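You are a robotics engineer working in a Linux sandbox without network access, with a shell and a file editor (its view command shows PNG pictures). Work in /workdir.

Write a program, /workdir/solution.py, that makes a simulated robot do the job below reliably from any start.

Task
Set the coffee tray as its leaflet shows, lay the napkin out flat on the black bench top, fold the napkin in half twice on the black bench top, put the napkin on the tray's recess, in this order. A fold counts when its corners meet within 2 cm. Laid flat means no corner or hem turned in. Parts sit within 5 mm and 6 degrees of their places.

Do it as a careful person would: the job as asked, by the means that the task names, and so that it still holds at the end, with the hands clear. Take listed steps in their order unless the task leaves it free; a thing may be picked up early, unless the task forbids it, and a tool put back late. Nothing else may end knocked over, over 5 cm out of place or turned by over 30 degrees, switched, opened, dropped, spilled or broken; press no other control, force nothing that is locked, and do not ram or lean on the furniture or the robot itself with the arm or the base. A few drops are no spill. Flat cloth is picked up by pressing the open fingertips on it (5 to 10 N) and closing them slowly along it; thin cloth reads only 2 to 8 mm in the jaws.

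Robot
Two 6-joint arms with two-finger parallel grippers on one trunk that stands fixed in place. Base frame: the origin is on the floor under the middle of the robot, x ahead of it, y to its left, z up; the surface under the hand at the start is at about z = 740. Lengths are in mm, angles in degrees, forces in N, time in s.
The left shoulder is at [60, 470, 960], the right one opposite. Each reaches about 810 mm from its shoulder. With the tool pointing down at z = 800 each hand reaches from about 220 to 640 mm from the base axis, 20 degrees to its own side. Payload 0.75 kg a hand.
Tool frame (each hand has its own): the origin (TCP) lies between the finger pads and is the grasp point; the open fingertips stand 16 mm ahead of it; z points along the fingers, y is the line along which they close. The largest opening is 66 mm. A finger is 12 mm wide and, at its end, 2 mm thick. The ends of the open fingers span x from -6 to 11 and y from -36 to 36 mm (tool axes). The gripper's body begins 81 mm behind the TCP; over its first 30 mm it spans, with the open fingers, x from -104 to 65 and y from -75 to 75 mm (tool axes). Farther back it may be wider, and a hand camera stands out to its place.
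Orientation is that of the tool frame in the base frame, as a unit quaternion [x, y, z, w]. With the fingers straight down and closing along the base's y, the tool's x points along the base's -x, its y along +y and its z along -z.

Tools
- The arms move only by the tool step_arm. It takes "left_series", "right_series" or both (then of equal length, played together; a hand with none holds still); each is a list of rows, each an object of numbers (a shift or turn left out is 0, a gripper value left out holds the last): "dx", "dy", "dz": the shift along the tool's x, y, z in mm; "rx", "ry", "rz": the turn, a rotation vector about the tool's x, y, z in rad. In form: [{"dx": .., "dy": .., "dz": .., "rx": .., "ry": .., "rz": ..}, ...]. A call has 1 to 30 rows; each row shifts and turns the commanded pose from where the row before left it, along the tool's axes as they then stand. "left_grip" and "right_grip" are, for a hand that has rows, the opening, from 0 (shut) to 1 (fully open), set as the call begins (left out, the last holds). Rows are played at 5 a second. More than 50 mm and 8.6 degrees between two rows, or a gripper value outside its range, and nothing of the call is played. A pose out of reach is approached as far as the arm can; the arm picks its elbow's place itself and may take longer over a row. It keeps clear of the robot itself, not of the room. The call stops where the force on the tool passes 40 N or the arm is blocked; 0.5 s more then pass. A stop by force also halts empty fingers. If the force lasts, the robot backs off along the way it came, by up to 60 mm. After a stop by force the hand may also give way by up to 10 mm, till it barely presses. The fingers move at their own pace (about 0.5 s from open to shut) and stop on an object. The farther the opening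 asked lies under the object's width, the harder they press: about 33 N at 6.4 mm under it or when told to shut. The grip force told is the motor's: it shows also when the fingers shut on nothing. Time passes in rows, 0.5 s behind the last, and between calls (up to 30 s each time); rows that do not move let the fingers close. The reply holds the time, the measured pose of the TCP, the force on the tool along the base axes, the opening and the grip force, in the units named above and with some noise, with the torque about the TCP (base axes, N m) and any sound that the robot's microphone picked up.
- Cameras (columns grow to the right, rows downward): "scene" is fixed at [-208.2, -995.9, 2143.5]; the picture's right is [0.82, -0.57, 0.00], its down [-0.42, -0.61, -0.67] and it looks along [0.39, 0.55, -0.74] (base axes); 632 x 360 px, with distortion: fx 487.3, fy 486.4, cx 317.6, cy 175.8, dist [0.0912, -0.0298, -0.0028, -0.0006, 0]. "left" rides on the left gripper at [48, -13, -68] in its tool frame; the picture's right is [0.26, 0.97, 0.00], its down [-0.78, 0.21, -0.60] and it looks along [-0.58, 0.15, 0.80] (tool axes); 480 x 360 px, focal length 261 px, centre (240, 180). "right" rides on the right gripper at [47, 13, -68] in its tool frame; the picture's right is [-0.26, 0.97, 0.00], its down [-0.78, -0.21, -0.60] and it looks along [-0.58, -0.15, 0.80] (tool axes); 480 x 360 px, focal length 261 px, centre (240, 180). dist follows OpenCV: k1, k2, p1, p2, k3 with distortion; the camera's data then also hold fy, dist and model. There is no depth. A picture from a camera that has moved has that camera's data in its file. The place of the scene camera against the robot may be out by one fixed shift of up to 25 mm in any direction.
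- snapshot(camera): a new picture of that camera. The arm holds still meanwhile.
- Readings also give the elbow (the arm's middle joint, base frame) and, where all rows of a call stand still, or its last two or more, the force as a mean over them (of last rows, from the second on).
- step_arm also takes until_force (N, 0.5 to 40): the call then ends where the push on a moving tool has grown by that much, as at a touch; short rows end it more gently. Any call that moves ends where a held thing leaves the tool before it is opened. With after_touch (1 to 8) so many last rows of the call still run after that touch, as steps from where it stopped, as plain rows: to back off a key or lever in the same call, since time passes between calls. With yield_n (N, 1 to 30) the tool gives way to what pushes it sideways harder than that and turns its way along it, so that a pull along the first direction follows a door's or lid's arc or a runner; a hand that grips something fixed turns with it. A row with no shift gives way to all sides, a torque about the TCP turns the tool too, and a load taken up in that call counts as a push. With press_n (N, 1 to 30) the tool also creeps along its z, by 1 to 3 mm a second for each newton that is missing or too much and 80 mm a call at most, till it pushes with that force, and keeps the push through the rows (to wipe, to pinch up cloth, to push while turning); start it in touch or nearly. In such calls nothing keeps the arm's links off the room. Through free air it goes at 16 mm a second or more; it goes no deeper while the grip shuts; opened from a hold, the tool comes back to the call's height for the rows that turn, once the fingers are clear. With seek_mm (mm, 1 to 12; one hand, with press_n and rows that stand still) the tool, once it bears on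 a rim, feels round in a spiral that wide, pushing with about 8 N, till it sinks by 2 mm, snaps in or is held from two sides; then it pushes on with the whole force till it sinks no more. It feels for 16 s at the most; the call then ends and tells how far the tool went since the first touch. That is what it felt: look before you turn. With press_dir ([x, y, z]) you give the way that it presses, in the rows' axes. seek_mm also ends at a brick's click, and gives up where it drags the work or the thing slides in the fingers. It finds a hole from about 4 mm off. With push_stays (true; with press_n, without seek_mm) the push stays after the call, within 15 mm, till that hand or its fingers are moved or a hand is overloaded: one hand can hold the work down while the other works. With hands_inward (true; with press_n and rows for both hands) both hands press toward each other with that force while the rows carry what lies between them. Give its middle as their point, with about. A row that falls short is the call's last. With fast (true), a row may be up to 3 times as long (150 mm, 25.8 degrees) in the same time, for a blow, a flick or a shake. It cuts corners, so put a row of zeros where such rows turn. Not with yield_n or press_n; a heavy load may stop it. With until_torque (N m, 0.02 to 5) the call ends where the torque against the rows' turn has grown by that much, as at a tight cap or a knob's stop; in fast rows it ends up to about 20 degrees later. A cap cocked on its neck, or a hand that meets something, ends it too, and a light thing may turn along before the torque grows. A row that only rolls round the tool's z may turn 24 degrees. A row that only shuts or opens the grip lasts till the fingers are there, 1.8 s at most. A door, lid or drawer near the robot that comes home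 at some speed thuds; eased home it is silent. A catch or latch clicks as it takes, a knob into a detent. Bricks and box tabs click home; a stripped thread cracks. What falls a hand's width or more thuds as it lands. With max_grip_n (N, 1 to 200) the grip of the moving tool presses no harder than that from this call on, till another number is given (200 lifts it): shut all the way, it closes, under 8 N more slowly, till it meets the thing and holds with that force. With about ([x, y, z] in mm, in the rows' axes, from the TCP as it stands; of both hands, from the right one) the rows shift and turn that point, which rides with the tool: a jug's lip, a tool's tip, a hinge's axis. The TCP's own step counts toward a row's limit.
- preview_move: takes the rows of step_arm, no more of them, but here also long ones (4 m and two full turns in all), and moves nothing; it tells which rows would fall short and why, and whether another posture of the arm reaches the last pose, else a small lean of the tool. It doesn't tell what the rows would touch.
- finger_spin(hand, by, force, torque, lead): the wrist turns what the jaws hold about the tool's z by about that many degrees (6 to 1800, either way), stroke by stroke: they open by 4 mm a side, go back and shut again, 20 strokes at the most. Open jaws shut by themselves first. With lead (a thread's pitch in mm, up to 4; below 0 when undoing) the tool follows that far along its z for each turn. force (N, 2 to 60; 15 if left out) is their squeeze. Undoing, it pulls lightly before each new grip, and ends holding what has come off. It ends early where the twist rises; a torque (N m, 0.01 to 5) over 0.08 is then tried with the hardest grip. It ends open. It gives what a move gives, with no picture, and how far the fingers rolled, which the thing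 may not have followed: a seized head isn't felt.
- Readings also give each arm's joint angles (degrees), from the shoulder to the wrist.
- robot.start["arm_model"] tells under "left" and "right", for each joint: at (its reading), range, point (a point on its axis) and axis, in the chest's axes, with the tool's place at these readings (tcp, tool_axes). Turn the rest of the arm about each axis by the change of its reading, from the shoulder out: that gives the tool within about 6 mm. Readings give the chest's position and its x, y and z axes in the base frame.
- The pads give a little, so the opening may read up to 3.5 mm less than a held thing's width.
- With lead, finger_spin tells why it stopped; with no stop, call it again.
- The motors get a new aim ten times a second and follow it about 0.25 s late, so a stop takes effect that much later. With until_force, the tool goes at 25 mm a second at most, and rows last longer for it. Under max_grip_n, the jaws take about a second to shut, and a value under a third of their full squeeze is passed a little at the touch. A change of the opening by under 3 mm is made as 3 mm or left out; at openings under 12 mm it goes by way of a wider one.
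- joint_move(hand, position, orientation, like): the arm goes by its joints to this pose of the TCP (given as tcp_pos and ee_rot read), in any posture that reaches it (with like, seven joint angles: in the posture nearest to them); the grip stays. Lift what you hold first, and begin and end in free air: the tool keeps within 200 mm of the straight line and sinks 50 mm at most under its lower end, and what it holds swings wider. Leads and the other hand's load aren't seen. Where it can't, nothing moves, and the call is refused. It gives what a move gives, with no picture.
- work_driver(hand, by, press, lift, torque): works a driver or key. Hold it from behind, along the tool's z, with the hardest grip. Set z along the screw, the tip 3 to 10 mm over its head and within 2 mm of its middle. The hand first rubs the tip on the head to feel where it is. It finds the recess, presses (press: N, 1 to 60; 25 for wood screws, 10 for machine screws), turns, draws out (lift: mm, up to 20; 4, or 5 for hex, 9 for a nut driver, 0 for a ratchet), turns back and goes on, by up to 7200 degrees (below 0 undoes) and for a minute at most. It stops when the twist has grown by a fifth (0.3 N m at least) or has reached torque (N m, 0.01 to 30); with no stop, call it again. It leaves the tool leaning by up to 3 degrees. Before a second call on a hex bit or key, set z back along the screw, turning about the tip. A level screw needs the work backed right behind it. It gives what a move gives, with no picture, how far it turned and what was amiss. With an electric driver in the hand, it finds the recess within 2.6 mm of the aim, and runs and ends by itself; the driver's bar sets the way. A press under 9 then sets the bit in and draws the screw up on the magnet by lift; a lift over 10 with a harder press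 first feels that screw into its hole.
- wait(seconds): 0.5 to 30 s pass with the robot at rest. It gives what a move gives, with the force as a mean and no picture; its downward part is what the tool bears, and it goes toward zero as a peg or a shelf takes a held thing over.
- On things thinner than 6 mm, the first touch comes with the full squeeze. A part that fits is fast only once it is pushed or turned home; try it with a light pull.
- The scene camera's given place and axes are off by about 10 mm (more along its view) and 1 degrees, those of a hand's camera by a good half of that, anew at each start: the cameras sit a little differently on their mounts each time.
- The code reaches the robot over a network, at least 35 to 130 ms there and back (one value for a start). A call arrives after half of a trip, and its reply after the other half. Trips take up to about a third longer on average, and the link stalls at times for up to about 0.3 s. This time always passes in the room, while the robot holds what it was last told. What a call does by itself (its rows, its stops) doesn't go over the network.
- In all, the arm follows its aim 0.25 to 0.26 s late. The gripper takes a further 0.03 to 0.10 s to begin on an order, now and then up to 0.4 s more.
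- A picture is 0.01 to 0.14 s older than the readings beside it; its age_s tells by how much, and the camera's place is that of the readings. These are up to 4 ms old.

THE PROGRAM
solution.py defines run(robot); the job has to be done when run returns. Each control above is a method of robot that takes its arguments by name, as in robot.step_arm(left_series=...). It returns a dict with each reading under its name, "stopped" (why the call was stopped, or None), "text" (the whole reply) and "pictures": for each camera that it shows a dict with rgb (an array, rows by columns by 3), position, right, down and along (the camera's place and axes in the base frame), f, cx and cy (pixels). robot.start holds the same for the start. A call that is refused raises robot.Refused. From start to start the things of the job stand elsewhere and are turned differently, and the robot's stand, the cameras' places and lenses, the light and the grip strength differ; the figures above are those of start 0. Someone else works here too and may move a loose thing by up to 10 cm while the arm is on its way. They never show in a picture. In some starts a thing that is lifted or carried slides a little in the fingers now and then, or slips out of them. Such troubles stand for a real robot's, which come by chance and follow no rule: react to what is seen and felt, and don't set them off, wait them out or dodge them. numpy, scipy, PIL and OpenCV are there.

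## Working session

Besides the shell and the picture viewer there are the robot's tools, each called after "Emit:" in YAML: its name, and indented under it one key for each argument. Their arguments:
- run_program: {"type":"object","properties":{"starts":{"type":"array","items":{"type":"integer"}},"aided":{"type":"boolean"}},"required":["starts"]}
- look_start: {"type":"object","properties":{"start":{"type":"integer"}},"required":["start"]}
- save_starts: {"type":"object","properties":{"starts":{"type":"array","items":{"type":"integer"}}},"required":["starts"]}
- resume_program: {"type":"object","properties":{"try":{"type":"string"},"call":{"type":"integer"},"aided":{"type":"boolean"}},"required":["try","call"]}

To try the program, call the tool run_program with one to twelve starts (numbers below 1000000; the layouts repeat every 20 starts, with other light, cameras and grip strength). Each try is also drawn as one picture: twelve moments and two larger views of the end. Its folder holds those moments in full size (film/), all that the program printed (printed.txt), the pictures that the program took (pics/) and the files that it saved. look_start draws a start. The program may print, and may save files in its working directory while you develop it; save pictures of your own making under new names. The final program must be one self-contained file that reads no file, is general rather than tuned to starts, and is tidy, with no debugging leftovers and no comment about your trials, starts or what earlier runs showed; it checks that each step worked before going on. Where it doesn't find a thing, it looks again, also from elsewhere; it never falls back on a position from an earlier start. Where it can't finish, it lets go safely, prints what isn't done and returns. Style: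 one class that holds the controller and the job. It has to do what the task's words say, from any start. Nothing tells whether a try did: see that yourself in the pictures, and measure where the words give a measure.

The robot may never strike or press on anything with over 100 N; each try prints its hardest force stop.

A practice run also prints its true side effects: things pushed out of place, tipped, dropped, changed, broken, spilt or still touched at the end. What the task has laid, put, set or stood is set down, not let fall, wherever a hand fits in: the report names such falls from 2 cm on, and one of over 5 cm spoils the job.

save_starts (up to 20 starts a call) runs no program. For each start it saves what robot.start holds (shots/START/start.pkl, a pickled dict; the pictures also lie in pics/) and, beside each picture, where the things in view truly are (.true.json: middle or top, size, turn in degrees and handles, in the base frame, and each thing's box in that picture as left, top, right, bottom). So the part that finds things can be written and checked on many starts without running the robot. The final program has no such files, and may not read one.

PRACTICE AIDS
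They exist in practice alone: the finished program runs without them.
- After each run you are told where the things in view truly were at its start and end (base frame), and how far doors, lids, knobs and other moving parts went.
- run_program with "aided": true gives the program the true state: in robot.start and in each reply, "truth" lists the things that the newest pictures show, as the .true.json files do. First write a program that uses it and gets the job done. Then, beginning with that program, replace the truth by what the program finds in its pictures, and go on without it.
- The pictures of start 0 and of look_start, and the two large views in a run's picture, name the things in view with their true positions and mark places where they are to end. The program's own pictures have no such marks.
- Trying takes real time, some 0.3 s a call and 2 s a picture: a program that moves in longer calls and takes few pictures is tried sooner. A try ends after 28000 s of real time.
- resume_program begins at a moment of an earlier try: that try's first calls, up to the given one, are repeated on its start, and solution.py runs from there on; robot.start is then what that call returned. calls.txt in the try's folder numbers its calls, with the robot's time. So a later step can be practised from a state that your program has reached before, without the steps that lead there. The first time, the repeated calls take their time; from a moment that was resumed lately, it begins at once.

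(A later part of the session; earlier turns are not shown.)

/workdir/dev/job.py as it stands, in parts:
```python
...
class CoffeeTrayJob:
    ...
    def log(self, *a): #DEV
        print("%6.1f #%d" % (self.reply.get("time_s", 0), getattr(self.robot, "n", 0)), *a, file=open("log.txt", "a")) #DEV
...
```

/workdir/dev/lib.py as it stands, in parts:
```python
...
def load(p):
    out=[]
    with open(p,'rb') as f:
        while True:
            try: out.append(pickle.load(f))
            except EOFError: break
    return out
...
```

View /tmp/m.png

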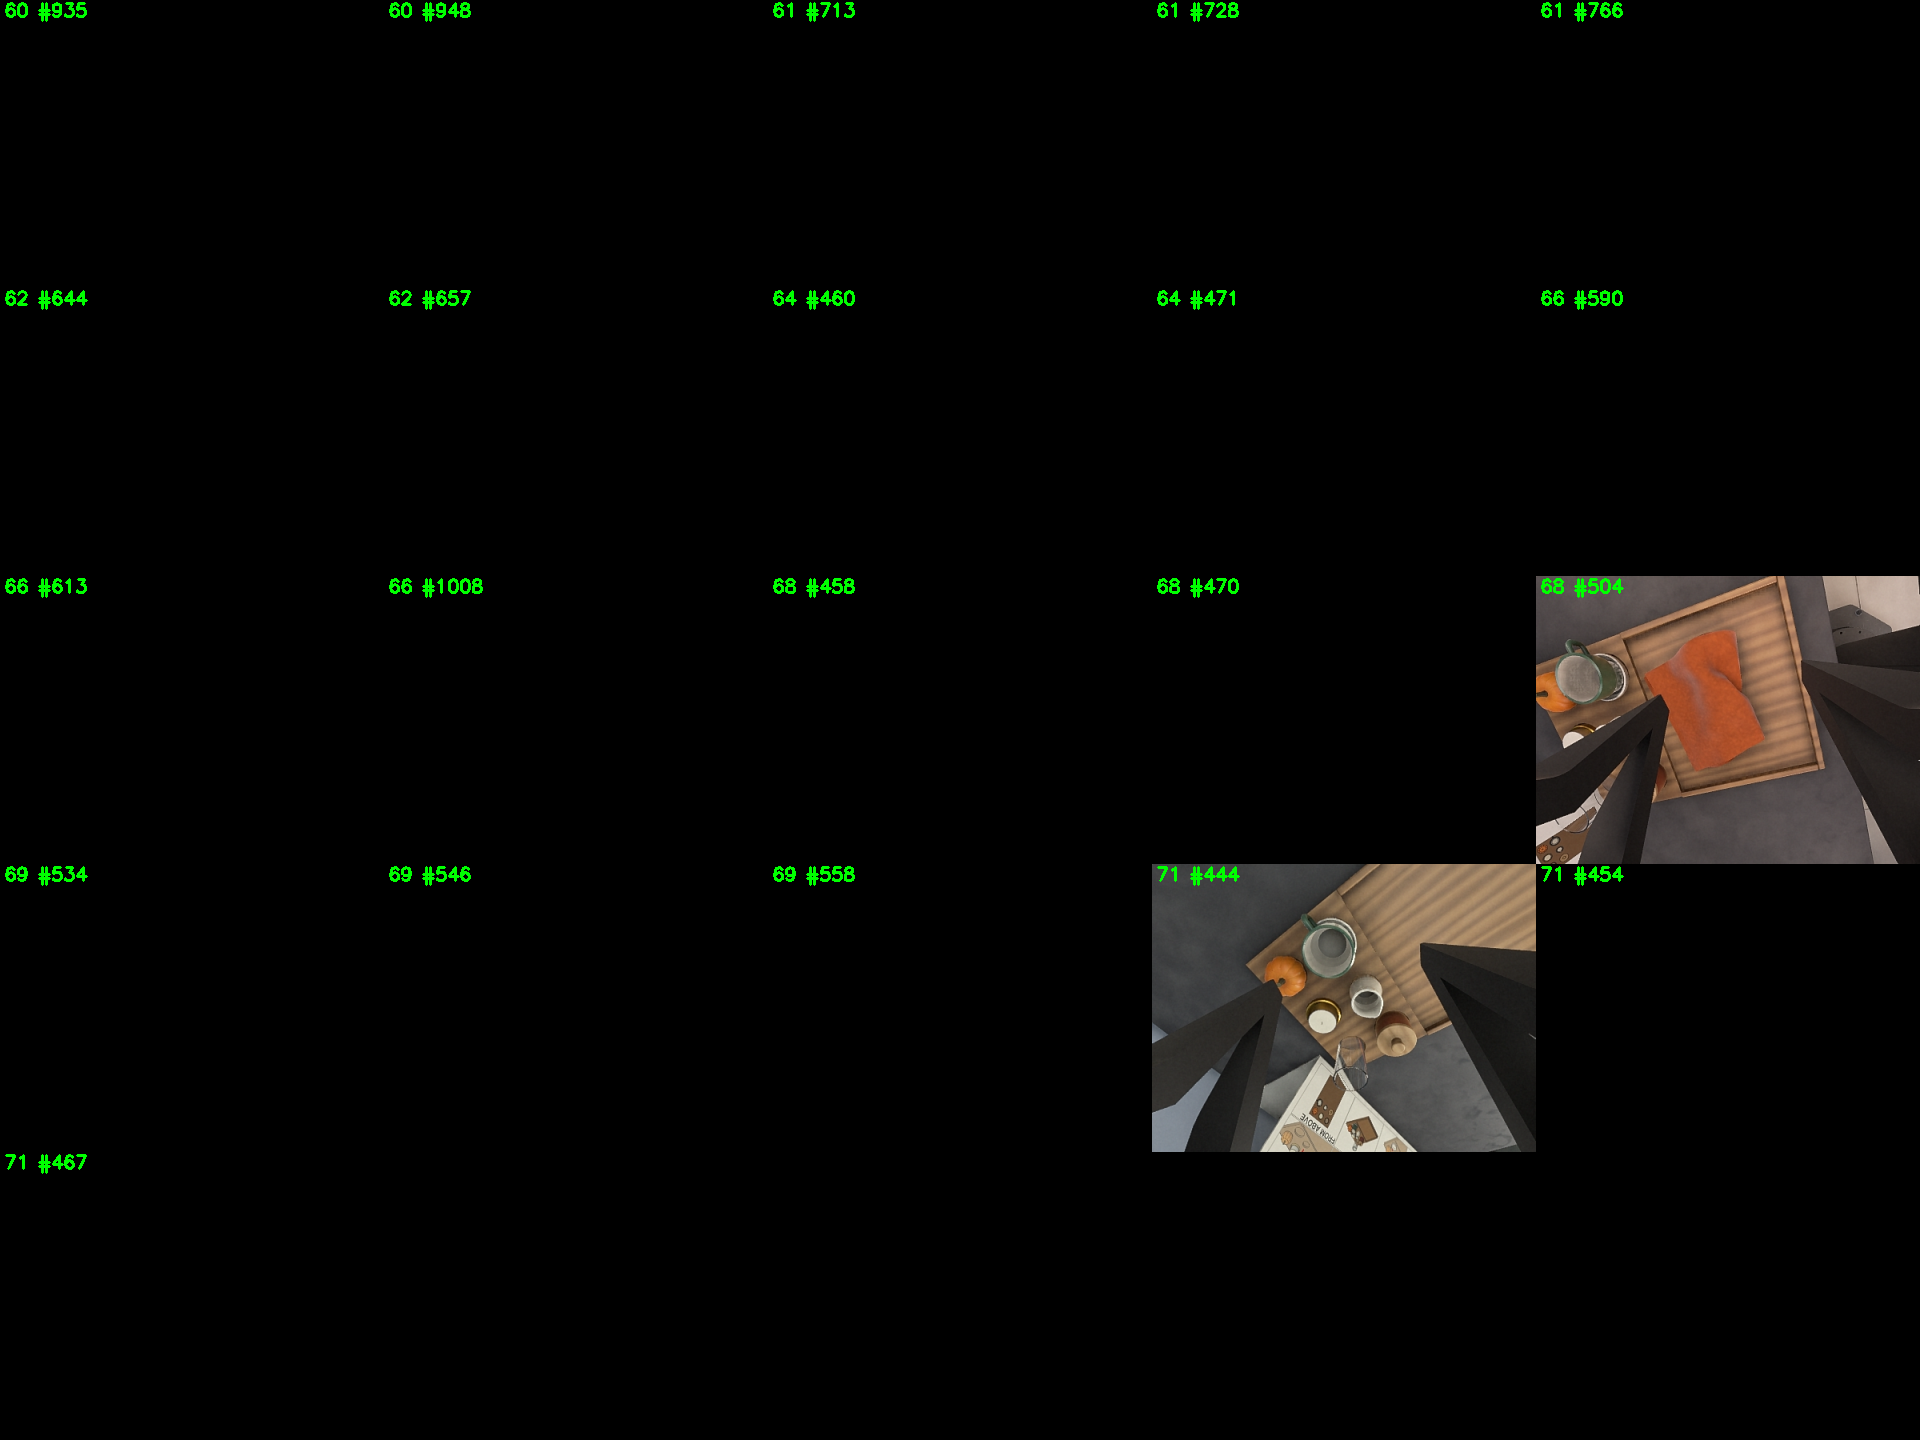

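```bash
cd /workdir; cat src/70_fold.py
```

```text
    # ---------------------------------------------------------------- folding

    def middle_line(self, outline):
        """The places at which the right and the left hand pinch the line midway between the near and the far hem."""
        frame = self.frame_of(outline)
        deep, across = frame.axes @ (outline.points - frame.middle).T
        near, far = (np.polyfit(across[on], deep[on], 1) for side in (-1, 1)
                     for on in [(side * deep > 0.3 * frame.size[0]) & (np.abs(across) < 120)])
        middle = (near + far) / 2 if frame.size[0] > NAPKIN - 25 else far - [0, NAPKIN / 2 - 2]
        ends = across[np.abs(deep - np.polyval(middle, across) - 5) < 15]
        return np.array([frame.middle + [np.polyval(middle, end), end] @ frame.axes for end in (ends.min() + 30, ends.max() - 30)])

    def present(self, outline):
        """Shifts and turns the flat napkin until the right hand reaches its middle line; gives the holds then, or None.

        Where the bench lies far to the left, that takes the near half hanging over the bench's edge.
        """
        roomy = self.pinch_pose("right", self.on_bench(152, 50), 90) is not None
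        for attempt in range(5 if roomy else 9):
            frame, holds = self.frame_of(outline), self.middle_line(outline)
            line, middle = bearing(holds[1] - holds[0]), holds.mean(0)
            if outline.share * NAPKIN ** 2 < 0.85 * frame.size.prod() or frame.size[1] < NAPKIN - 20 or roomy and outline.share < 0.93:
                return None
            pose = self.pinch_pose("right", holds[0], line)
            if pose and abs(wrap(pose[0] - line, 180)) < 7 + 3 * attempt:
                return holds
            veer = wrap(self.bench[2] + 90 - 3 * roomy - line)
            shift = self.on_bench(152, 168) - middle if roomy else self.on_bench(20, 41) - middle - turn("z", veer) @ (holds[0] - middle)
            self.log("present", shift.round(), round(veer), "%.2f" % outline.share, self.bench_place(holds).round().tolist()) #DEV
            if roomy:
                if length(shift) < 1.5 * abs(veer):
                    shift, veer = 1.5 * abs(veer) * direction(45), 0.6 * veer
                moved = self.shift_napkin(outline, shift, veer)
            else:
                shift *= min(1, 70 / length(shift))
                point = middle - (self.bench_place(middle + shift)[0] - 25) * frame.axes[0] + UP
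                moved = self.steer("left", point, [(point + shift, veer)])
            if not moved:
                return None
            outline = self.survey_napkin()
        return None

    def fold_by_middle(self, outline):
        """Folds the napkin in half: lifted by its middle line, its halves hang side by side and are laid down together.

        On the way down the hems first brush along the bench, which turns their corners out.
        """
        holds = self.present(outline)
        if holds is None:
            return False
        line, spacing = bearing(holds[1] - holds[0]), length(holds[1] - holds[0]) + 3
        holds = dict(zip(("right", "left"), holds))
        self.use("right")
        self.log("MIDLINE", (np.array(list(holds.values())) - self.on_bench(0, 0))[:, :2].round().tolist()); self.mark("mid%d" % self.robot.n) #DEV
        if not (all(self.press_on(hand, point, line, 47, 8, either_way=False) for hand, point in holds.items()) and self.gather(SIDE)):
            self.ease_off([hand for hand in SIDE if self.tip(hand)[2] < BENCH_Z + 20], 47)
            return False
        self.tell("held", self.on_bench(0, 0)) #DEV
        (u, v), run = np.clip(self.home(), (0, 42), (40, 50)), min(260, self.farthest(0) - 10)
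        stroke = ((1, 165), (0.95, 146), (0.55, 106), (0.1, 15), (0, 8))
        ways = {hand: [(point + 110 * UP, line), (point + 170 * UP, line),
                       *[(self.on_bench(u + share * run, v + spacing * (hand == "left"), z), 90) for share, z in stroke]]
                for hand, point in holds.items()}
        self.carry({hand: way[:3] for hand, way in ways.items()}, rest=2)
        self.tell("hang", self.on_bench(0, 0)); self.log("tips", *[(self.tip(h) - self.on_bench(0, 0)).round() for h in holds], *self.gap.values()) #DEV
        self.carry({hand: way[3:] for hand, way in ways.items()}, rest=2)
        self.tell("down", self.on_bench(0, 0)); self.log("tips", *[(self.tip(h) - self.on_bench(0, 0)).round() for h in holds], *self.gap.values()) #DEV
        held = all(map(self.holds_cloth, SIDE))
        if max(self.tip(hand)[2] for hand in SIDE) < BENCH_Z + 45:
            for hand in SIDE:
                self.let_go(hand)
        return held

    def folded_to(self, outline, size, leeway=0.0):
        """Whether an outline is a clean rectangle of this size."""
        frame = self.frame_of(outline)
        missing = length(frame.corners - frame.tips)
        self.log("SHAPE", frame.size.round(), missing.round(), "fill %.3f" % (outline.share * NAPKIN ** 2 / frame.size.prod()), "turn", round(bearing(frame.axes[0])), "true", self.corner_gaps()) #DEV
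        return bool(np.all(np.abs(frame.size - size - 2.5) < 10 + leeway) and missing.max() < 21 + leeway)

    # ---------------------------------------------------------------- holding the napkin by its left end

    def overhang(self, outline, out, quarters=0):
        """Brings the napkin, turned by so many quarters, to stand `out` over the bench's left edge; gives its outline then, or None."""
        for attempt in range(4):
            frame = self.frame_of(outline)
            size, twist = np.roll(frame.size, quarters), 90 * quarters + self.bench[2] - bearing(frame.axes[0])
            u, v = self.bench_place(frame.middle)
            goal = self.on_bench(np.clip(u, size[0] / 2 + 20, size[0] / 2 + 45), self.edge + out - size[1] / 2)
            self.log("END", round(u), round(v + size[1] / 2), frame.size.round(), round(bearing(frame.axes[0]), 1)) #DEV
            if np.all(np.abs(goal - frame.middle)[:2] < [20, 6 + attempt]) and abs(twist) < 7:
                return outline
            lead = (size[1] / 2 - 50 - out) * direction(90 + self.bench[2])
            point = frame.middle + turn("z", -twist) @ lead
            if not self.steer("left", point + 3 * UP, [(goal + lead, twist)]):
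                return None
            outline, quarters = self.folded_outline(goal, size.max()), 0
            if length(self.frame_of(outline).size - size) > 25:
                return None
        return None

    def lead_tips(self, marks, way, step=18.0, **options):
        """Leads the left hand's fingertips through marks, with the jaws closing across the bearing `way`.

        A mark is a point and the angle by which the fingers lean toward the tray, or as near to that as reach allows.
        """
        path, start = [], self.pose("left")
        for tip, lean in marks:
            leans = sorted(np.arange(-40.0, 90.0, 2.0), key=lambda angle: abs(angle - lean))
            poses = [(tip - axes @ TIP, axes) for angle in leans for axes in [self.end_axes(way, angle)]]
            goal = next((pose for pose in poses if self.reaches("left", *pose, 4)), poses[0])
            path += self.straight("left", start, goal, step)
            start = goal
        return self.convey({"left": path}, **options) and start

    @staticmethod
    def end_axes(way, lean):
        return turn("z", way) @ turn("x", -lean) @ tool_axes(0)

    def far_corner(self, outline, side):
        """The far corner, on the left (1) or the right (-1), that the folded napkin's outermost hems make."""
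        frame = self.frame_of(outline)
        (deep, across), half = frame.axes * [[1], [side]] @ (outline.points - frame.middle).T, frame.size / 2
        far = np.percentile(np.append(deep[(across > half[1] - 45) & (deep > half[0] - 25)], half[0] - 25), 85)
        end = np.percentile(np.append(across[(deep > half[0] - 55) & (across > half[1] - 25)], half[1] - 25), 70)
        return frame.middle + [far, side * end] @ frame.axes

    def grip_end(self, place, way, depth=np.inf):
        """Shuts the left hand's jaws on both faces of the overhanging end, at most `depth` deep; gives where, and the thickness."""
        axes, left = self.end_axes(way, 76), direction(way + 90)
        hold = at_height(place - min(self.bench_place(place)[1] - self.edge - 5, depth) * left, BENCH_Z + 2)
        if length(self.tip("left") - hold) > 45:
            self.swing_to("left", hold + 75 * left + 85 * UP, axes, gap=56)
            self.lead_tips([(hold + 50 * left, 76), (hold + 6 * left, 76)], way, rest=2)
        else:
            self.set_gap("left", 56)
            self.lead_tips([(hold + 2 * left, 76)], way, step=6, rest=2)
        self.settle("left", hold - axes @ TIP, axes, TIP, within=(1.5, 2.0, 1.5), tries=3)
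        hold, gaps = self.tip("left"), []
        for _ in range(1 if np.isinf(depth) else 3):
            self.set_gap("left", 0, max_grip_n=200)
            gaps.append(self.gap["left"])
        self.log("end hold", gaps, self.bench_place(hold).round(1), self.bench_place(place).round(1)); self.tell("end", self.on_bench(0, 0)) #DEV
        return hold, np.mean(gaps)

    def leave_end(self, way):
        """Opens the left hand and takes it off the overhanging end."""
        aside = self.tip("left") + 55 * direction(way + 90)
        self.set_gap("left", 56)
        self.lead_tips([(aside, 76), (aside + 90 * UP, 76)], way)

    def set_end_down(self, tip, lean, way):
        """Brings the held end to its place, lets it go and draws the fingers away; tells whether it was still held."""
        pose = self.lead_tips([(tip, lean)], way, step=10, rest=2)
        if pose:
            self.settle("left", *pose, TIP, within=(1.2, 1.5, 1.5), tries=4)
        held = self.holds_cloth("left")
        self.log("end down", self.gap["left"], (self.tip("left") - tip).round(1)); self.tell("down", self.on_bench(0, 0)) #DEV
        self.set_gap("left", 24)
        position, axes = self.pose("left")
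        self.line_to("left", position - 50 * axes[:, 2], step=10)
        return held

    def fold_from_left(self, outline):
        """Folds the strip in half: its overhanging left end is turned over onto the right one, far corner on far corner."""
        (away, left), corner = self.frame_of(outline).axes, self.far_corner(outline, 1)
        way = bearing(away)
        hold, thickness = self.grip_end(corner - 35 * away, way)
        if not 1.0 < thickness < 6:
            self.leave_end(way)
            return False
        goal = at_height(self.far_corner(outline, -1) + (hold - corner) @ away * away + ((corner - hold) @ left + 10) * left, BENCH_Z)
        self.log("FOLD2", self.bench_place(goal).round()) #DEV
        arc = ((0.94, 50, 70), (0.74, 110, 50), (0.5, 120, 25), (0.27, 105, 0), (0.09, 65, -20), (0.01, 35, -30))
        self.lead_tips([(at_height(goal + share * (hold - goal), BENCH_Z + z), lean) for share, z, lean in arc], way, rest=1)
        return self.set_end_down(goal + 12 * UP, -30, way)

    def fold_twice(self, outline, leeway):
        """Folds the flat napkin twice; gives its outline then, or None where a fold has gone amiss."""
        if not self.fold_by_middle(outline):
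            return None
        self.put_down()
        self.mark("f1_%d" % self.robot.n) #DEV
        outline, self.next_corner = self.folded_outline(self.on_bench(105, 170), NAPKIN), 2
        outline = self.folded_to(outline, (NAPKIN / 2, NAPKIN), leeway + 3) and self.overhang(outline, 26)
        if not (outline and self.fold_from_left(outline)):
            return None
        self.mark("f2_%d" % self.robot.n) #DEV
        self.next_corner = 1
        return self.folded_outline(outline.middle - NAPKIN / 4 * self.frame_of(outline).axes[1], NAPKIN / 2)

    # ---------------------------------------------------------------- the napkin's way to the tray

    def take_corners(self, outline, leeway):
        """Takes the folded napkin near its overhanging loose corners, if all four are felt at the very tip; gives the hold, or None."""
        away, corner = self.frame_of(outline).axes[0], self.far_corner(outline, 1)
        way = bearing(away)
        at_tip = self.grip_end(corner - (10 + leeway) * away, way, 16 + leeway)[1]
        if at_tip > FOUR_LAYERS - 0.6:
            hold, thickness = self.grip_end(corner - 30 * away, way)
            self.log("LAYERS %.2f %.2f" % (at_tip, thickness), "true", self.corner_gaps()) #DEV
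            if FOUR_LAYERS - 0.55 < thickness < 8:
                return hold
        self.log("LAYERS short %.2f" % at_tip, "true", self.corner_gaps()) #DEV
        self.leave_end(way)
        return None

    def lift_to_recess(self, outline, hold):
        """Lays the folded napkin, which is held by its left hems, as far into the recess as it hangs straight."""
        frame = self.frame_of(outline)
        deep, across = frame.axes @ (hold - frame.middle)
        way, hang = self.estimate[TRAY_POSE][2], across + frame.size[1] / 2
        left, axes = direction(way + 90), self.end_axes(way, 58)
        stroke = hang * np.array([z * UP - back * left for back, z in
                                  ((0.86, 1.15), (0.84, 0.98), (0.68, 0.85), (0.42, 0.62), (0.2, 0.36), (0.06, 0.2))])
        for short in np.arange(0.0, 130.0, 5.0):
            goal = self.on_tray([RECESS_U - 4 + deep, across + short, RECESS_Z])
            if self.reaches("left", goal + stroke[0] - axes @ TIP, axes, 4):
                break
        self.lead_tips([(hold + 60 * UP - 25 * left, 50), (hold + 120 * UP - 70 * left, 15), (hold + 170 * UP - 140 * left, 0),
                        (goal + stroke[0] + 20 * UP + 70 * left, 0), (goal + stroke[0], 0)], way, step=22, rest=4)
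        self.log("over", short, self.gap["left"], self.bench_place(self.tip("left")).round()); self.tell("over", self.on_bench(0, 0)) #DEV
        self.lead_tips(list(zip(goal + stroke[1:], (0, 0, 15, 30, 40))), way, step=12, rest=1)
        self.tell("laying", self.on_bench(0, 0)) #DEV
        self.set_end_down(goal + (13 if short < 25 else 20) * UP, 45, way)

    def put_in_recess(self, outline, leeway):
        """Brings the folded napkin to the middle of the recess; tells whether it lies there, still folded."""
        middle, quarters = self.on_tray([RECESS_U, 0.0, RECESS_Z]), 1
        for attempt in range(8):
            frame = self.frame_of(outline)
            off, twist = self.to_tray(frame.middle)[:2] - [RECESS_U, 0.0], self.estimate[TRAY_POSE][2] - bearing(frame.axes[0])
            self.log("OFF", off.round(), round(twist)) #DEV
            arched = frame.size[0] < NAPKIN / 2 - 8 - 5 * attempt
            if np.all(np.abs(off) < [11 + attempt, 18 + attempt]) and abs(twist) < 7 + attempt and not arched:
                return self.folded_to(outline, NAPKIN / 2 - 4, leeway + 12)
            if off[1] > TRAY_HALF[1] + 60:
                outline = self.folded_to(outline, NAPKIN / 2, leeway + 2) and self.overhang(outline, 30, quarters)
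                quarters, self.next_corner = 0, 2
                self.mark("out%d" % self.robot.n) #DEV
                hold = self.take_corners(outline, leeway) if outline else None
                if hold is None:
                    return False
                self.lift_to_recess(outline, hold)
            elif arched and off[1] < 45:
                near = at_height(frame.middle + np.array([20 - frame.size[0] / 2, 25]) @ frame.axes, RECESS_Z + 3)
                self.drag(near, -np.clip(off[0] + 88 - frame.size[0] / 2, 10, 45) * frame.axes[0], hand="right")
            else:
                lead = np.clip(off[1] - 45, 0, 55) * frame.axes[1]
                self.steer("right", at_height(frame.middle - lead, RECESS_Z + 5), [(middle - turn("z", twist) @ lead, twist)])
            outline = self.folded_outline(middle + 20 * direction(90), NAPKIN / 2, "right")
        return False

    def do_napkin(self):
        """Lays the napkin flat, folds it and puts it on the tray, beginning anew where a step goes amiss."""
        for _ in range(30):
            self.napkin_steps = 0
            try:
                outline = self.lay_flat()
                self.napkin_steps = 1
                self.mark("flat%d" % self.robot.n) #DEV
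                leeway = np.interp(self.lateness(), (0.4, 0.8, 0.95), (0, 4, 12))
                outline = self.fold_twice(outline, leeway)
                if outline:
                    self.napkin_steps = 2
                    self.look_over_tray(1.6)
                    if self.put_in_recess(outline, leeway):
                        self.napkin_steps = 3
                        return
            except (self.robot.Refused, *MISREADINGS) as mishap:
                self.log("MISHAP", __import__("traceback").format_exc()[-700:]) #DEV
                print("Beginning the napkin anew:", mishap)
        raise self.Trouble("the napkin's folds did not come out")

    # ---------------------------------------------------------------- the whole job

    def leave(self):
        """Sets down whatever the hands still hold, and takes them clear."""
        for hand in SIDE:
            if 15 < self.gap[hand] < OPENING - 4 and self.reply[hand + "_gripper_force"] > 5:
                self.line_to(hand, at_height(self.pose(hand)[0], BENCH_Z + 15), step=6, until_force=12)
                self.release(hand, OPENING)
        if self.estimate[TRAY_POSE].any():
            self.put_down()
        self.park("left")

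    def work(self):
        """Does the job, and prints how it stands."""
        try:
            self.locate_tray()
            for hand in SIDE:
                self.calibrate_arm(hand)
                self.park(hand)
            self.set_tray()
            self.do_napkin()
        except (self.Trouble, self.robot.Refused, *MISREADINGS) as trouble:
            self.log("STOP", __import__("traceback").format_exc()[-700:]) #DEV
            print("Stopped:", trouble)
        self.leave()
        undone = ["setting the " + name for name in PARTS if name not in self.done]
        undone += ["laying the napkin flat", "folding the napkin", "putting the napkin on the recess"][self.napkin_steps:]
        print("Not done: %s." % ", ".join(undone) if undone else "The tray is set, and the folded napkin lies on its recess.")
```

```bash
cd /workdir; cat src/90_run.py; grep -n "TIME_LIMIT\|lateness\|self.late" src/*.py
```

```text
def run(robot):
    CoffeeTrayJob(robot).work()
src/00_head.py:81:TIME_LIMIT = 3900.0  # s, after which the napkin is not begun anew
src/65_spread.py:282:    def lateness(self):
src/65_spread.py:283:        return self.reply["time_s"] / TIME_LIMIT
src/65_spread.py:287:        while self.lateness() < 1:
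src/65_spread.py:292:                outline, flat = self.smooth_out(outline, np.interp(self.lateness(), (0.3, 0.6, 0.9), (0.9, 1.1, 1.7)))
src/70_fold.py:263:                leeway = np.interp(self.lateness(), (0.4, 0.8, 0.95), (0, 4, 12))
```

```bash
cd /workdir; sed -n 225,330p src/65_spread.py; sed -n 60,90p src/00_head.py
```

```text
        along = unit(np.roll(tips, -1, 0) - tips)
        inside, share = np.cross(along, local)[..., 2], np.sum(along * local, -1) / hems
        sags = np.where((inside < 70) & (share > 0.25) & (share < 0.75), inside, 0).max(0)
        for tip in tips:
            corner = self.corner_near(outline, tip)
            found = corner and length(corner.tip - tip) < 15
            corners.append((max((corner.angle - 89) / 18, corner.blunt / 9), max(89 - corner.angle, 0) / 18) if found else (2.5, 0))
        self.log("faults %.2f" % outline.share, *np.round(corners, 1).T, hems.round(), sags.round(), length(tips[:2] - tips[2:]).round()) #DEV
        return np.array([*np.transpose(corners), np.maximum((NAPKIN - hems) / 19, sags / 10)])

    def comb_corner(self, outline, k):
        """Turns a corner out over the bench's left edge and draws it back, so that the edge unrolls what is tucked under it.

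        The cloth lags behind the fingers, so they turn a little farther than it is to go.
        """
        frame = self.frame_of(outline)
        twist = wrap(self.bench[2] + 90 - bearing(frame.outward[k]))
        twist, square = 1.12 * twist, 1.27 * twist - 70 * np.sign(twist)
        legs = ((205, 222, 0), (205, 222, twist), (205, 275, twist), (205, 275, twist), (205, 218, twist), (205, 218, square), (180, 190, square))
        self.log("COMB", k, round(twist)); self.tell("tucked", self.on_bench(0, 0)) #DEV
        return self.steer("left", frame.middle + UP, [(self.on_bench(u, v - self.inroad), angle) for u, v, angle in legs], 60)

    def draw_corner(self, frame, k, stroke):
        """Draws a corner outward or, where the napkin has more room for that, another one; tells which."""
        ends = self.bench_place(frame.tips + stroke * (0.5 + 0.35 * np.eye(4))[..., None] * frame.outward[:, None])
        cramped = (np.maximum([-6, 4] - ends, 0) + np.maximum(ends - [410, self.edge - 10], 0)).sum((1, 2))
        for j in np.argsort(cramped + np.roll([0, 30, 3, 30], k)):
            if self.drag(frame.tips[j] - 16 * frame.outward[j], stroke * frame.outward[j], 30.0):
                break
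        self.log("DRAG", k, j, cramped.round(), round(stroke)) #DEV
        return j

    def smooth_out(self, outline, bound):
        """Works on the napkin's corners one by one; gives its outline, and whether its faults came under the bound."""
        worked, least, combed = np.zeros(4, int), np.inf, 0
        while True:
            cut, pointed, hems = faults = self.faults(outline)
            least = np.minimum(least, faults)
            edges = self.bench_place(outline.points).min(0)
            if least.max() < bound and faults.max() < 1.25 * bound and outline.share > 0.945 and edges[0] > -12 and edges[1] > -3:
                return outline, True
            frame = self.frame_of(outline)
            short = np.sqrt(2) * NAPKIN - length(frame.tips - np.roll(frame.tips, 2, 0))
            need = np.minimum(cut, 2.5) + 0.5 * (hems + np.roll(hems, 1)) + short / 18
            tucked = need + 0.1 * length(frame.corners - frame.tips)
            k = int(np.argmax(tucked))
            stuck = worked[k % 2::2].any() and worked.sum() > 1 + combed and (least[0, k] > bound or short[k] > 20)
            if stuck and combed < 2 and self.comb_corner(outline, k):
                worked, least, combed = 0 * worked, np.inf, combed + 1
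            elif worked.sum() > 4 or outline.share < 0.65:
                self.next_corner = (k + 2) % 4
                return outline, False
            else:
                k = int(np.argmax(need + 0.3 * (pointed + np.roll(pointed, 1) + np.roll(pointed, -1)) - 1.2 * worked))
                worked[self.draw_corner(frame, k, np.clip(0.8 * short[k] + 8, 26, 45))] += 1
            outline = self.survey_napkin()

    def lateness(self):
        return self.reply["time_s"] / TIME_LIMIT

    def lay_flat(self):
        """Works the napkin until it lies flat, and gives its outline."""
        while self.lateness() < 1:
            self.put_down()
            outline = self.survey_napkin()
            self.mark("c%d" % self.robot.n) #DEV
            if outline.share > 0.73:
                outline, flat = self.smooth_out(outline, np.interp(self.lateness(), (0.3, 0.6, 0.9), (0.9, 1.1, 1.7)))
                if flat:
                    return outline
            if self.lift_napkin(outline) and self.catch_corner():
                self.open_out()
        raise self.Trouble("the napkin could not be laid flat")
                 bulge=21.0, yaw=0.0, period=36.0),
    pot=dict(radius=25.0, height=38.0, rim=(38.0, 22.0, 24.8), hue=(0.42, 0.1, 0.2), patch=(22.5, 25), grip=(49, 19, 9)),
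    lid=dict(radius=26.0, height=26.0, rim=(12.0, 26.0), hue=(0.15, 0.24, 0.65), patch=(0, 24), grip=(17, 16, 4),
             skirt=4.0, on="pot", foot=779.0),
    jug=dict(radius=20.5, height=52.0, rim=(52.0, 15.0, 18.3), hue=(0.02, 0.08, 1.0), patch=(15, 18), grip=(36.5, 36, 12),
             lug=(18.0, 6.0), yaw=90.0),
    saucer=dict(radius=29.0, height=16.0, rim=(16.0, 29.1), hue=(0.02, 0.08, 1.0), patch=(0, 28), grip=(57, 9, 4)),
    cup=dict(radius=26.5, height=50.0, rim=(50.0, 23.8, 26.7), hue=(-0.22, 0.14, 0.2), patch=(24, 26.5), grip=(53, 31, 9),
             lug=(35.0, 9.0), yaw=-90.0, on="saucer", foot=753.0),
).items()}

HEADINGS, TILTS = np.arange(-180.0, 180.0, 6.0), np.arange(-42.0, 52.0, 3.0)  # the holds that are tried

# The bench in the frame of the tray as first seen: where parts may stand and where the napkin has room (each as near
# right and far left corner), the wall, the two leaning leaflets (foot, end, side) and the next table's things.
PARTS_AREA = np.array([[-215.0, -312.0], [350.0, 115.0]])
BENCH_FREE = np.array([[-205.0, 117.0], [222.0, 500.0]])
WALL_U = 378.0
LEAFLETS = ((218.0, 90.0, 1), (170.0, -308.0, -1))
CLUTTER_V, CLUTTER_Z = -335.0, 772.0

TIME_LIMIT = 3900.0  # s, after which the napkin is not begun anew
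NAPKIN = 296.0  # side
FOUR_LAYERS = 3.0  # what the shut jaws read on the twice folded napkin; each layer less takes off about 0.55
EDGE = 390.0  # the bench's left edge, from the right side of its free part
```

```bash
cd /workdir; ls tries 2>/dev/null | tail -15; ls -d */117* 2>/dev/null; for d in $(ls -d */117*); do echo == $d; grep -E "OFF|SHAPE|LAYERS|over |end down" $d/log.txt | awk '/LAYERS [0-9]/{f=1} f' | cut -c1-190 | head -24; done
```

```text
runs/117_start60
runs/117_start61
runs/117_start62
runs/117_start63
runs/117_start64
runs/117_start65
runs/117_start66
runs/117_start67
runs/117_start68
runs/117_start69
runs/117_start70
runs/117_start71
== runs/117_start60
1683.8 #920 LAYERS 2.70 3.10 true [2, 3, 12, 13, 14, 12]
1692.9 #922 over 0.0 2.7 [ 183. -176.]
1692.9 #922 TRUTH over [[203, -165, 178], [204, -163, 180], [210, -155, 168], [209, -156, 166]] 0.11 920.0
1703.7 #928 end down 3.1 [ 0.4  0.1 -0.3]
1716.6 #935 OFF [14.  9.] 1
1734.4 #948 OFF [6. 1.] -6
1734.4 #948 SHAPE [147. 141.] [ 5.  3.  9. 43.] fill 0.837 turn 5 true [2, 4, 15, 17, 17, 15]
== runs/117_start61
1345.4 #701 LAYERS 3.10 3.10 true [3, 4, 15, 16, 5, 18]
1354.7 #703 over 0.0 2.8 [ 171. -173.]
1354.7 #703 TRUTH over [[199, -163, 166], [200, -159, 168], [203, -160, 168], [204, -169, 154]] 0.11 908.0
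1361.6 #706 end down 3.4 [-0.  -0.6  1.1]
1376.0 #713 OFF [14. -3.] -1
1396.4 #728 OFF [12. -4.] -1
1414.3 #740 OFF [11. -4.] -1
1432.1 #752 OFF [ 9. -5.] -1
1452.6 #766 OFF [ 8. -6.] -2
1452.6 #766 SHAPE [116. 155.] [20. 11.  7. 64.] fill 0.659 turn 1 true [2, 12, 12, 14, 13, 13]
1469.7 #775 !! OFF glass [-6.5 -0.7  0. ] y t0
1469.7 #775 !! OFF dish [-6.5  1.1  0. ] y t0
1469.7 #775 !! OFF candle [-7.5  1.1  0. ] y t0
1469.7 #775 !! OFF pumpkin [-8.5 -0.1  0. ] y0 t0
1469.7 #775 !! OFF pot [-9.7 -0.7  0. ] y t0
1469.7 #775 !! OFF lid [-9.7 -0.7  0. ] y t0
1469.7 #775 !! OFF jug [-7.7 -0.9  0. ] y2 t0
1469.7 #775 !! OFF saucer [-7.7 -0.1  0. ] y t0
1469.7 #775 !! OFF cup [-7.   0.4  0. ] y2 t0
1566.0 #819 !! OFF glass [-6.5 -0.7  0. ] y t0
1566.0 #819 !! OFF dish [-6.5  1.1  0. ] y t0
1566.0 #819 !! OFF candle [-7.5  1.1  0. ] y t0
1566.0 #819 !! OFF pumpkin [-8.5 -0.1  0. ] y0 t0
1566.0 #819 !! OFF pot [-9.7 -0.7  0. ] y t0
== runs/117_start62
1168.6 #629 LAYERS 2.80 2.80 true [3, 9, 10, 11, 7, 10]
1177.1 #631 over 65.0 2.8 [ 176. -110.]
1177.1 #631 TRUTH over [[199, -90, 169], [190, -91, 166], [196, -97, 173], [198, -88, 171]] 0.12 913.0
1187.8 #637 end down 2.8 [0.7 1.2 1. ]
1200.9 #644 OFF [ 3. 78.] -3
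1219.9 #657 OFF [ 1. -2.] -1
1219.9 #657 SHAPE [147. 145.] [16.  2.  4.  5.] fill 0.629 turn 1 true [2, 5, 10, 13, 12, 7]
== runs/117_start63
== runs/117_start64
 846.6 #448 LAYERS 2.70 3.10 true [3, 9, 13, 15, 14, 14]
 855.8 #450 over 0.0 3.1 [ 177. -175.]
 855.8 #450 TRUTH over [[206, -161, 169], [204, -168, 167], [204, -165, 177], [201, -164, 179]] 0.11 919.0
 862.9 #453 end down 3.1 [0.6 0.2 0.5]
 876.2 #460 OFF [20.  5.] -2
 891.8 #471 OFF [ 2. -1.] -1
 891.8 #471 SHAPE [133. 150.] [6. 5. 9. 8.] fill 0.913 turn 1 true [1, 6, 6, 6, 5, 6]
== runs/117_start65
== runs/117_start66
1052.4 #578 LAYERS 2.90 2.90 true [9, 9, 10, 10, 13, 13]
1061.6 #580 over 0.0 2.9 [ 177. -174.]
1061.6 #580 TRUTH over [[202, -159, 166], [197, -167, 160], [190, -158, 159], [195, -153, 165]] 0.12 906.0
1068.4 #583 end down 2.9 [-0.8  0.3 -0. ]
1082.2 #590 OFF [13. -3.] -7
1096.6 #601 OFF [12. -3.] -7
1113.6 #613 OFF [11. -4.] -7
1113.6 #613 SHAPE [128. 155.] [21.  8.  7. 53.] fill 0.706 turn 6 true [8, 11, 14, 17, 14, 18]
1130.3 #622 !! OFF dish [-4.5 -1.9  0. ] y t0
1130.3 #622 !! OFF jug [-4.7 -2.9  0. ] y-1 t0
1314.2 #720 !! OFF dish [-4.5 -1.9  0. ] y t0
1314.2 #720 !! OFF jug [-4.7 -2.9  0. ] y-1 t0
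1449.7 #798 !! OFF dish [-4.5 -1.9  0. ] y t0
1449.7 #798 !! OFF jug [-4.7 -2.9  0. ] y-1 t0
1640.2 #899 !! OFF dish [-4.5 -1.9  0. ] y t0
1640.2 #899 !! OFF jug [-4.7 -2.9  0. ] y-1 t0
1711.7 #936 SHAPE [152. 303.] [3. 4. 3. 2.] fill 0.970 turn 0 true [5, 27, 280, 293, 293, 280]
1754.1 #960 end down 2.1 [-1.6  0.3 -0.9]
1777.2 #972 OFF [-37. 305.] 6
1777.2 #972 SHAPE [158. 157.] [10.  2.  4. 12.] fill 0.900 turn -7 true [3, 9, 30, 32, 10, 32]
1814.1 #993 LAYERS 2.50 3.00 true [5, 7, 21, 29, 8, 24]
1823.2 #995 over 0.0 2.9 [ 172. -177.]
1823.2 #995 TRUTH over [[190, -161, 173], [190, -158, 177], [197, -158, 176], [174, -172, 167]] 0.1 918.0
1834.4 #1001 end down 3.0 [ 0.1  0.8 -1.6]
== runs/117_start67
== runs/117_start68
 830.5 #445 LAYERS 2.60 2.90 true [9, 12, 12, 14, 15, 5]
 839.8 #447 over 0.0 2.6 [ 179. -175.]
 839.8 #447 TRUTH over [[205, -159, 159], [202, -160, 168], [211, -163, 173], [199, -164, 171]] 0.11 913.0
 848.0 #451 end down 2.9 [-0.1  0.3  0.1]
 861.8 #458 OFF [16. -3.] -10
 877.9 #470 OFF [-15.  -0.] -20
 892.9 #481 OFF [-21.  -3.] -24
 907.7 #492 OFF [-26.  -6.] -26
 924.2 #504 OFF [-4.  8.] -1
 924.2 #504 SHAPE [124. 148.] [ 8.  4.  6. 20.] fill 0.883 turn 1 true [2, 4, 30, 31, 4, 32]
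2128.5 #1132 SHAPE [153. 312.] [13. 23. 12.  9.] fill 0.921 turn 1 true [23, 50, 269, 291, 307, 255]
2169.8 #1155 end down 1.9 [ 0.2 -0.3  0.3]
2192.3 #1167 OFF [-23. 292.] 9
2192.3 #1167 SHAPE [157. 164.] [14. 20. 10. 20.] fill 0.881 turn -9 true [23, 35, 35, 50, 42, 39]
== runs/117_start69
1008.5 #522 LAYERS 2.60 2.90 true [5, 11, 16, 17, 7, 14]
1017.8 #524 over 0.0 2.6 [ 178. -173.]
1017.8 #524 TRUTH over [[196, -155, 172], [192, -164, 176], [195, -159, 176], [200, -172, 167]] 0.11 916.0
1025.1 #527 end down 2.9 [0.2 0.3 0.7]
1038.5 #534 OFF [10.  4.] -7
1055.3 #546 OFF [-22.   2.] -15
1072.9 #558 OFF [-6.  0.] 1
1072.9 #558 SHAPE [133. 154.] [ 8. 14.  9. 32.] fill 0.823 turn -1 true [8, 9, 14, 19, 10, 9]
== runs/117_start70
== runs/117_start71
 846.1 #431 LAYERS 2.60 2.90 true [11, 13, 17, 18, 11, 10]
 855.3 #433 over 0.0 2.9 [ 173. -175.]
 855.3 #433 TRUTH over [[198, -160, 166], [185, -158, 176], [200, -162, 172], [188, -162, 168]] 0.11 916.0
 863.6 #437 end down 2.9 [-0.1  0.9 -0.5]
 877.0 #444 OFF [13. -1.] -6
 891.1 #454 OFF [-20.  -4.] -12
 909.6 #467 OFF [-5.  2.] 0
 909.6 #467 SHAPE [134. 152.] [ 6. 11.  7. 26.] fill 0.851 turn 0 true [7, 8, 17, 17, 13, 3]
```

```bash
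cd /workdir; ls runs/117_start64 | head -40; ls runs/117_start64/pics | tail -12; cat dev/m.py; python3 - <<'E'
import pickle
L=pickle.load(open('runs/117_start64/log.pkl','rb'))
print(type(L),len(L))
e=L[455] if isinstance(L,list) else None
print(type(e), e.keys() if isinstance(e,dict) else [type(x) for x in e])
E
```

```text
air_252_low.png
air_254_low.png
calls.txt
ck_c240.pkl
ck_c314.pkl
ck_candle.pkl
ck_cup.pkl
ck_dish.pkl
ck_f1_372.pkl
ck_f2_401.pkl
ck_flat338.pkl
ck_glass.pkl
ck_jug.pkl
ck_lid.pkl
ck_mid352.pkl
ck_out438.pkl
ck_pot.pkl
ck_pumpkin.pkl
ck_saucer.pkl
film
film.png
log.pkl
log.txt
map_240_survey.png
map_273_holds.png
map_273_survey.png
map_275_nearl.png
map_286_nearl.png
map_314_survey.png
map_326_survey.png
map_338_survey.png
map_351_survey.png
map_376_folded.png
map_389_folded.png
map_405_folded.png
map_424_folded.png
map_438_folded.png
map_460_folded.png
map_471_folded.png
pics
486_left.json
486_left.png
489_left.json
489_left.png
509_right.json
509_right.png
512_right.json
512_right.png
521_right.json
521_right.png
523_right.json
523_right.png
"m.py cols scale RUN pattern : montage of the maps and peeks of a run"
import sys,glob,re,cv2,numpy as np
cols,scale,run,pat=int(sys.argv[1]),float(sys.argv[2]),sys.argv[3],sys.argv[4]
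F=[f for d in sorted(glob.glob('/workdir/runs/%s*'%run)) for f in sorted(glob.glob(d+'/map_*')+glob.glob(d+'/peek_*')+glob.glob(d+'/air_*'),key=lambda m:int(re.search(r'_(\d+)_',m.split('/')[-1])[1])) if re.search(pat,f.split('/')[-1])]
ims=[]
for f in F:
    im=cv2.imread(f); im=(im[0:450,40:520] if im.shape[1]<600 else im[0:450,0:480] if im[:,100].mean()>im[:,560].mean() else im[0:450,220:700]) if 'map_' in f else im; c=np.zeros((450 if any('map_' in g for g in F) else 360,480,3),np.uint8)
    if im.shape[1]>480: im=im[:,76:556]
    c[:im.shape[0],:im.shape[1]]=im; c=cv2.resize(c,None,fx=scale,fy=scale,interpolation=cv2.INTER_AREA); cv2.putText(c,f.split('start')[1][:-4].replace('/map','').replace('/peek',''),(2,c.shape[0]-4),0,.4,(0,255,255)); ims.append(c)
ims+=[0*ims[0]]*(-len(ims)%cols)
cv2.imwrite('/tmp/m.png',np.vstack([np.hstack(ims[k:k+cols]) for k in range(0,len(ims),cols)]))
<class 'tuple'> 3Traceback (most recent call last):
  File "<stdin>", line 5, in <module>
TypeError: 'NoneType' object is not iterable
```

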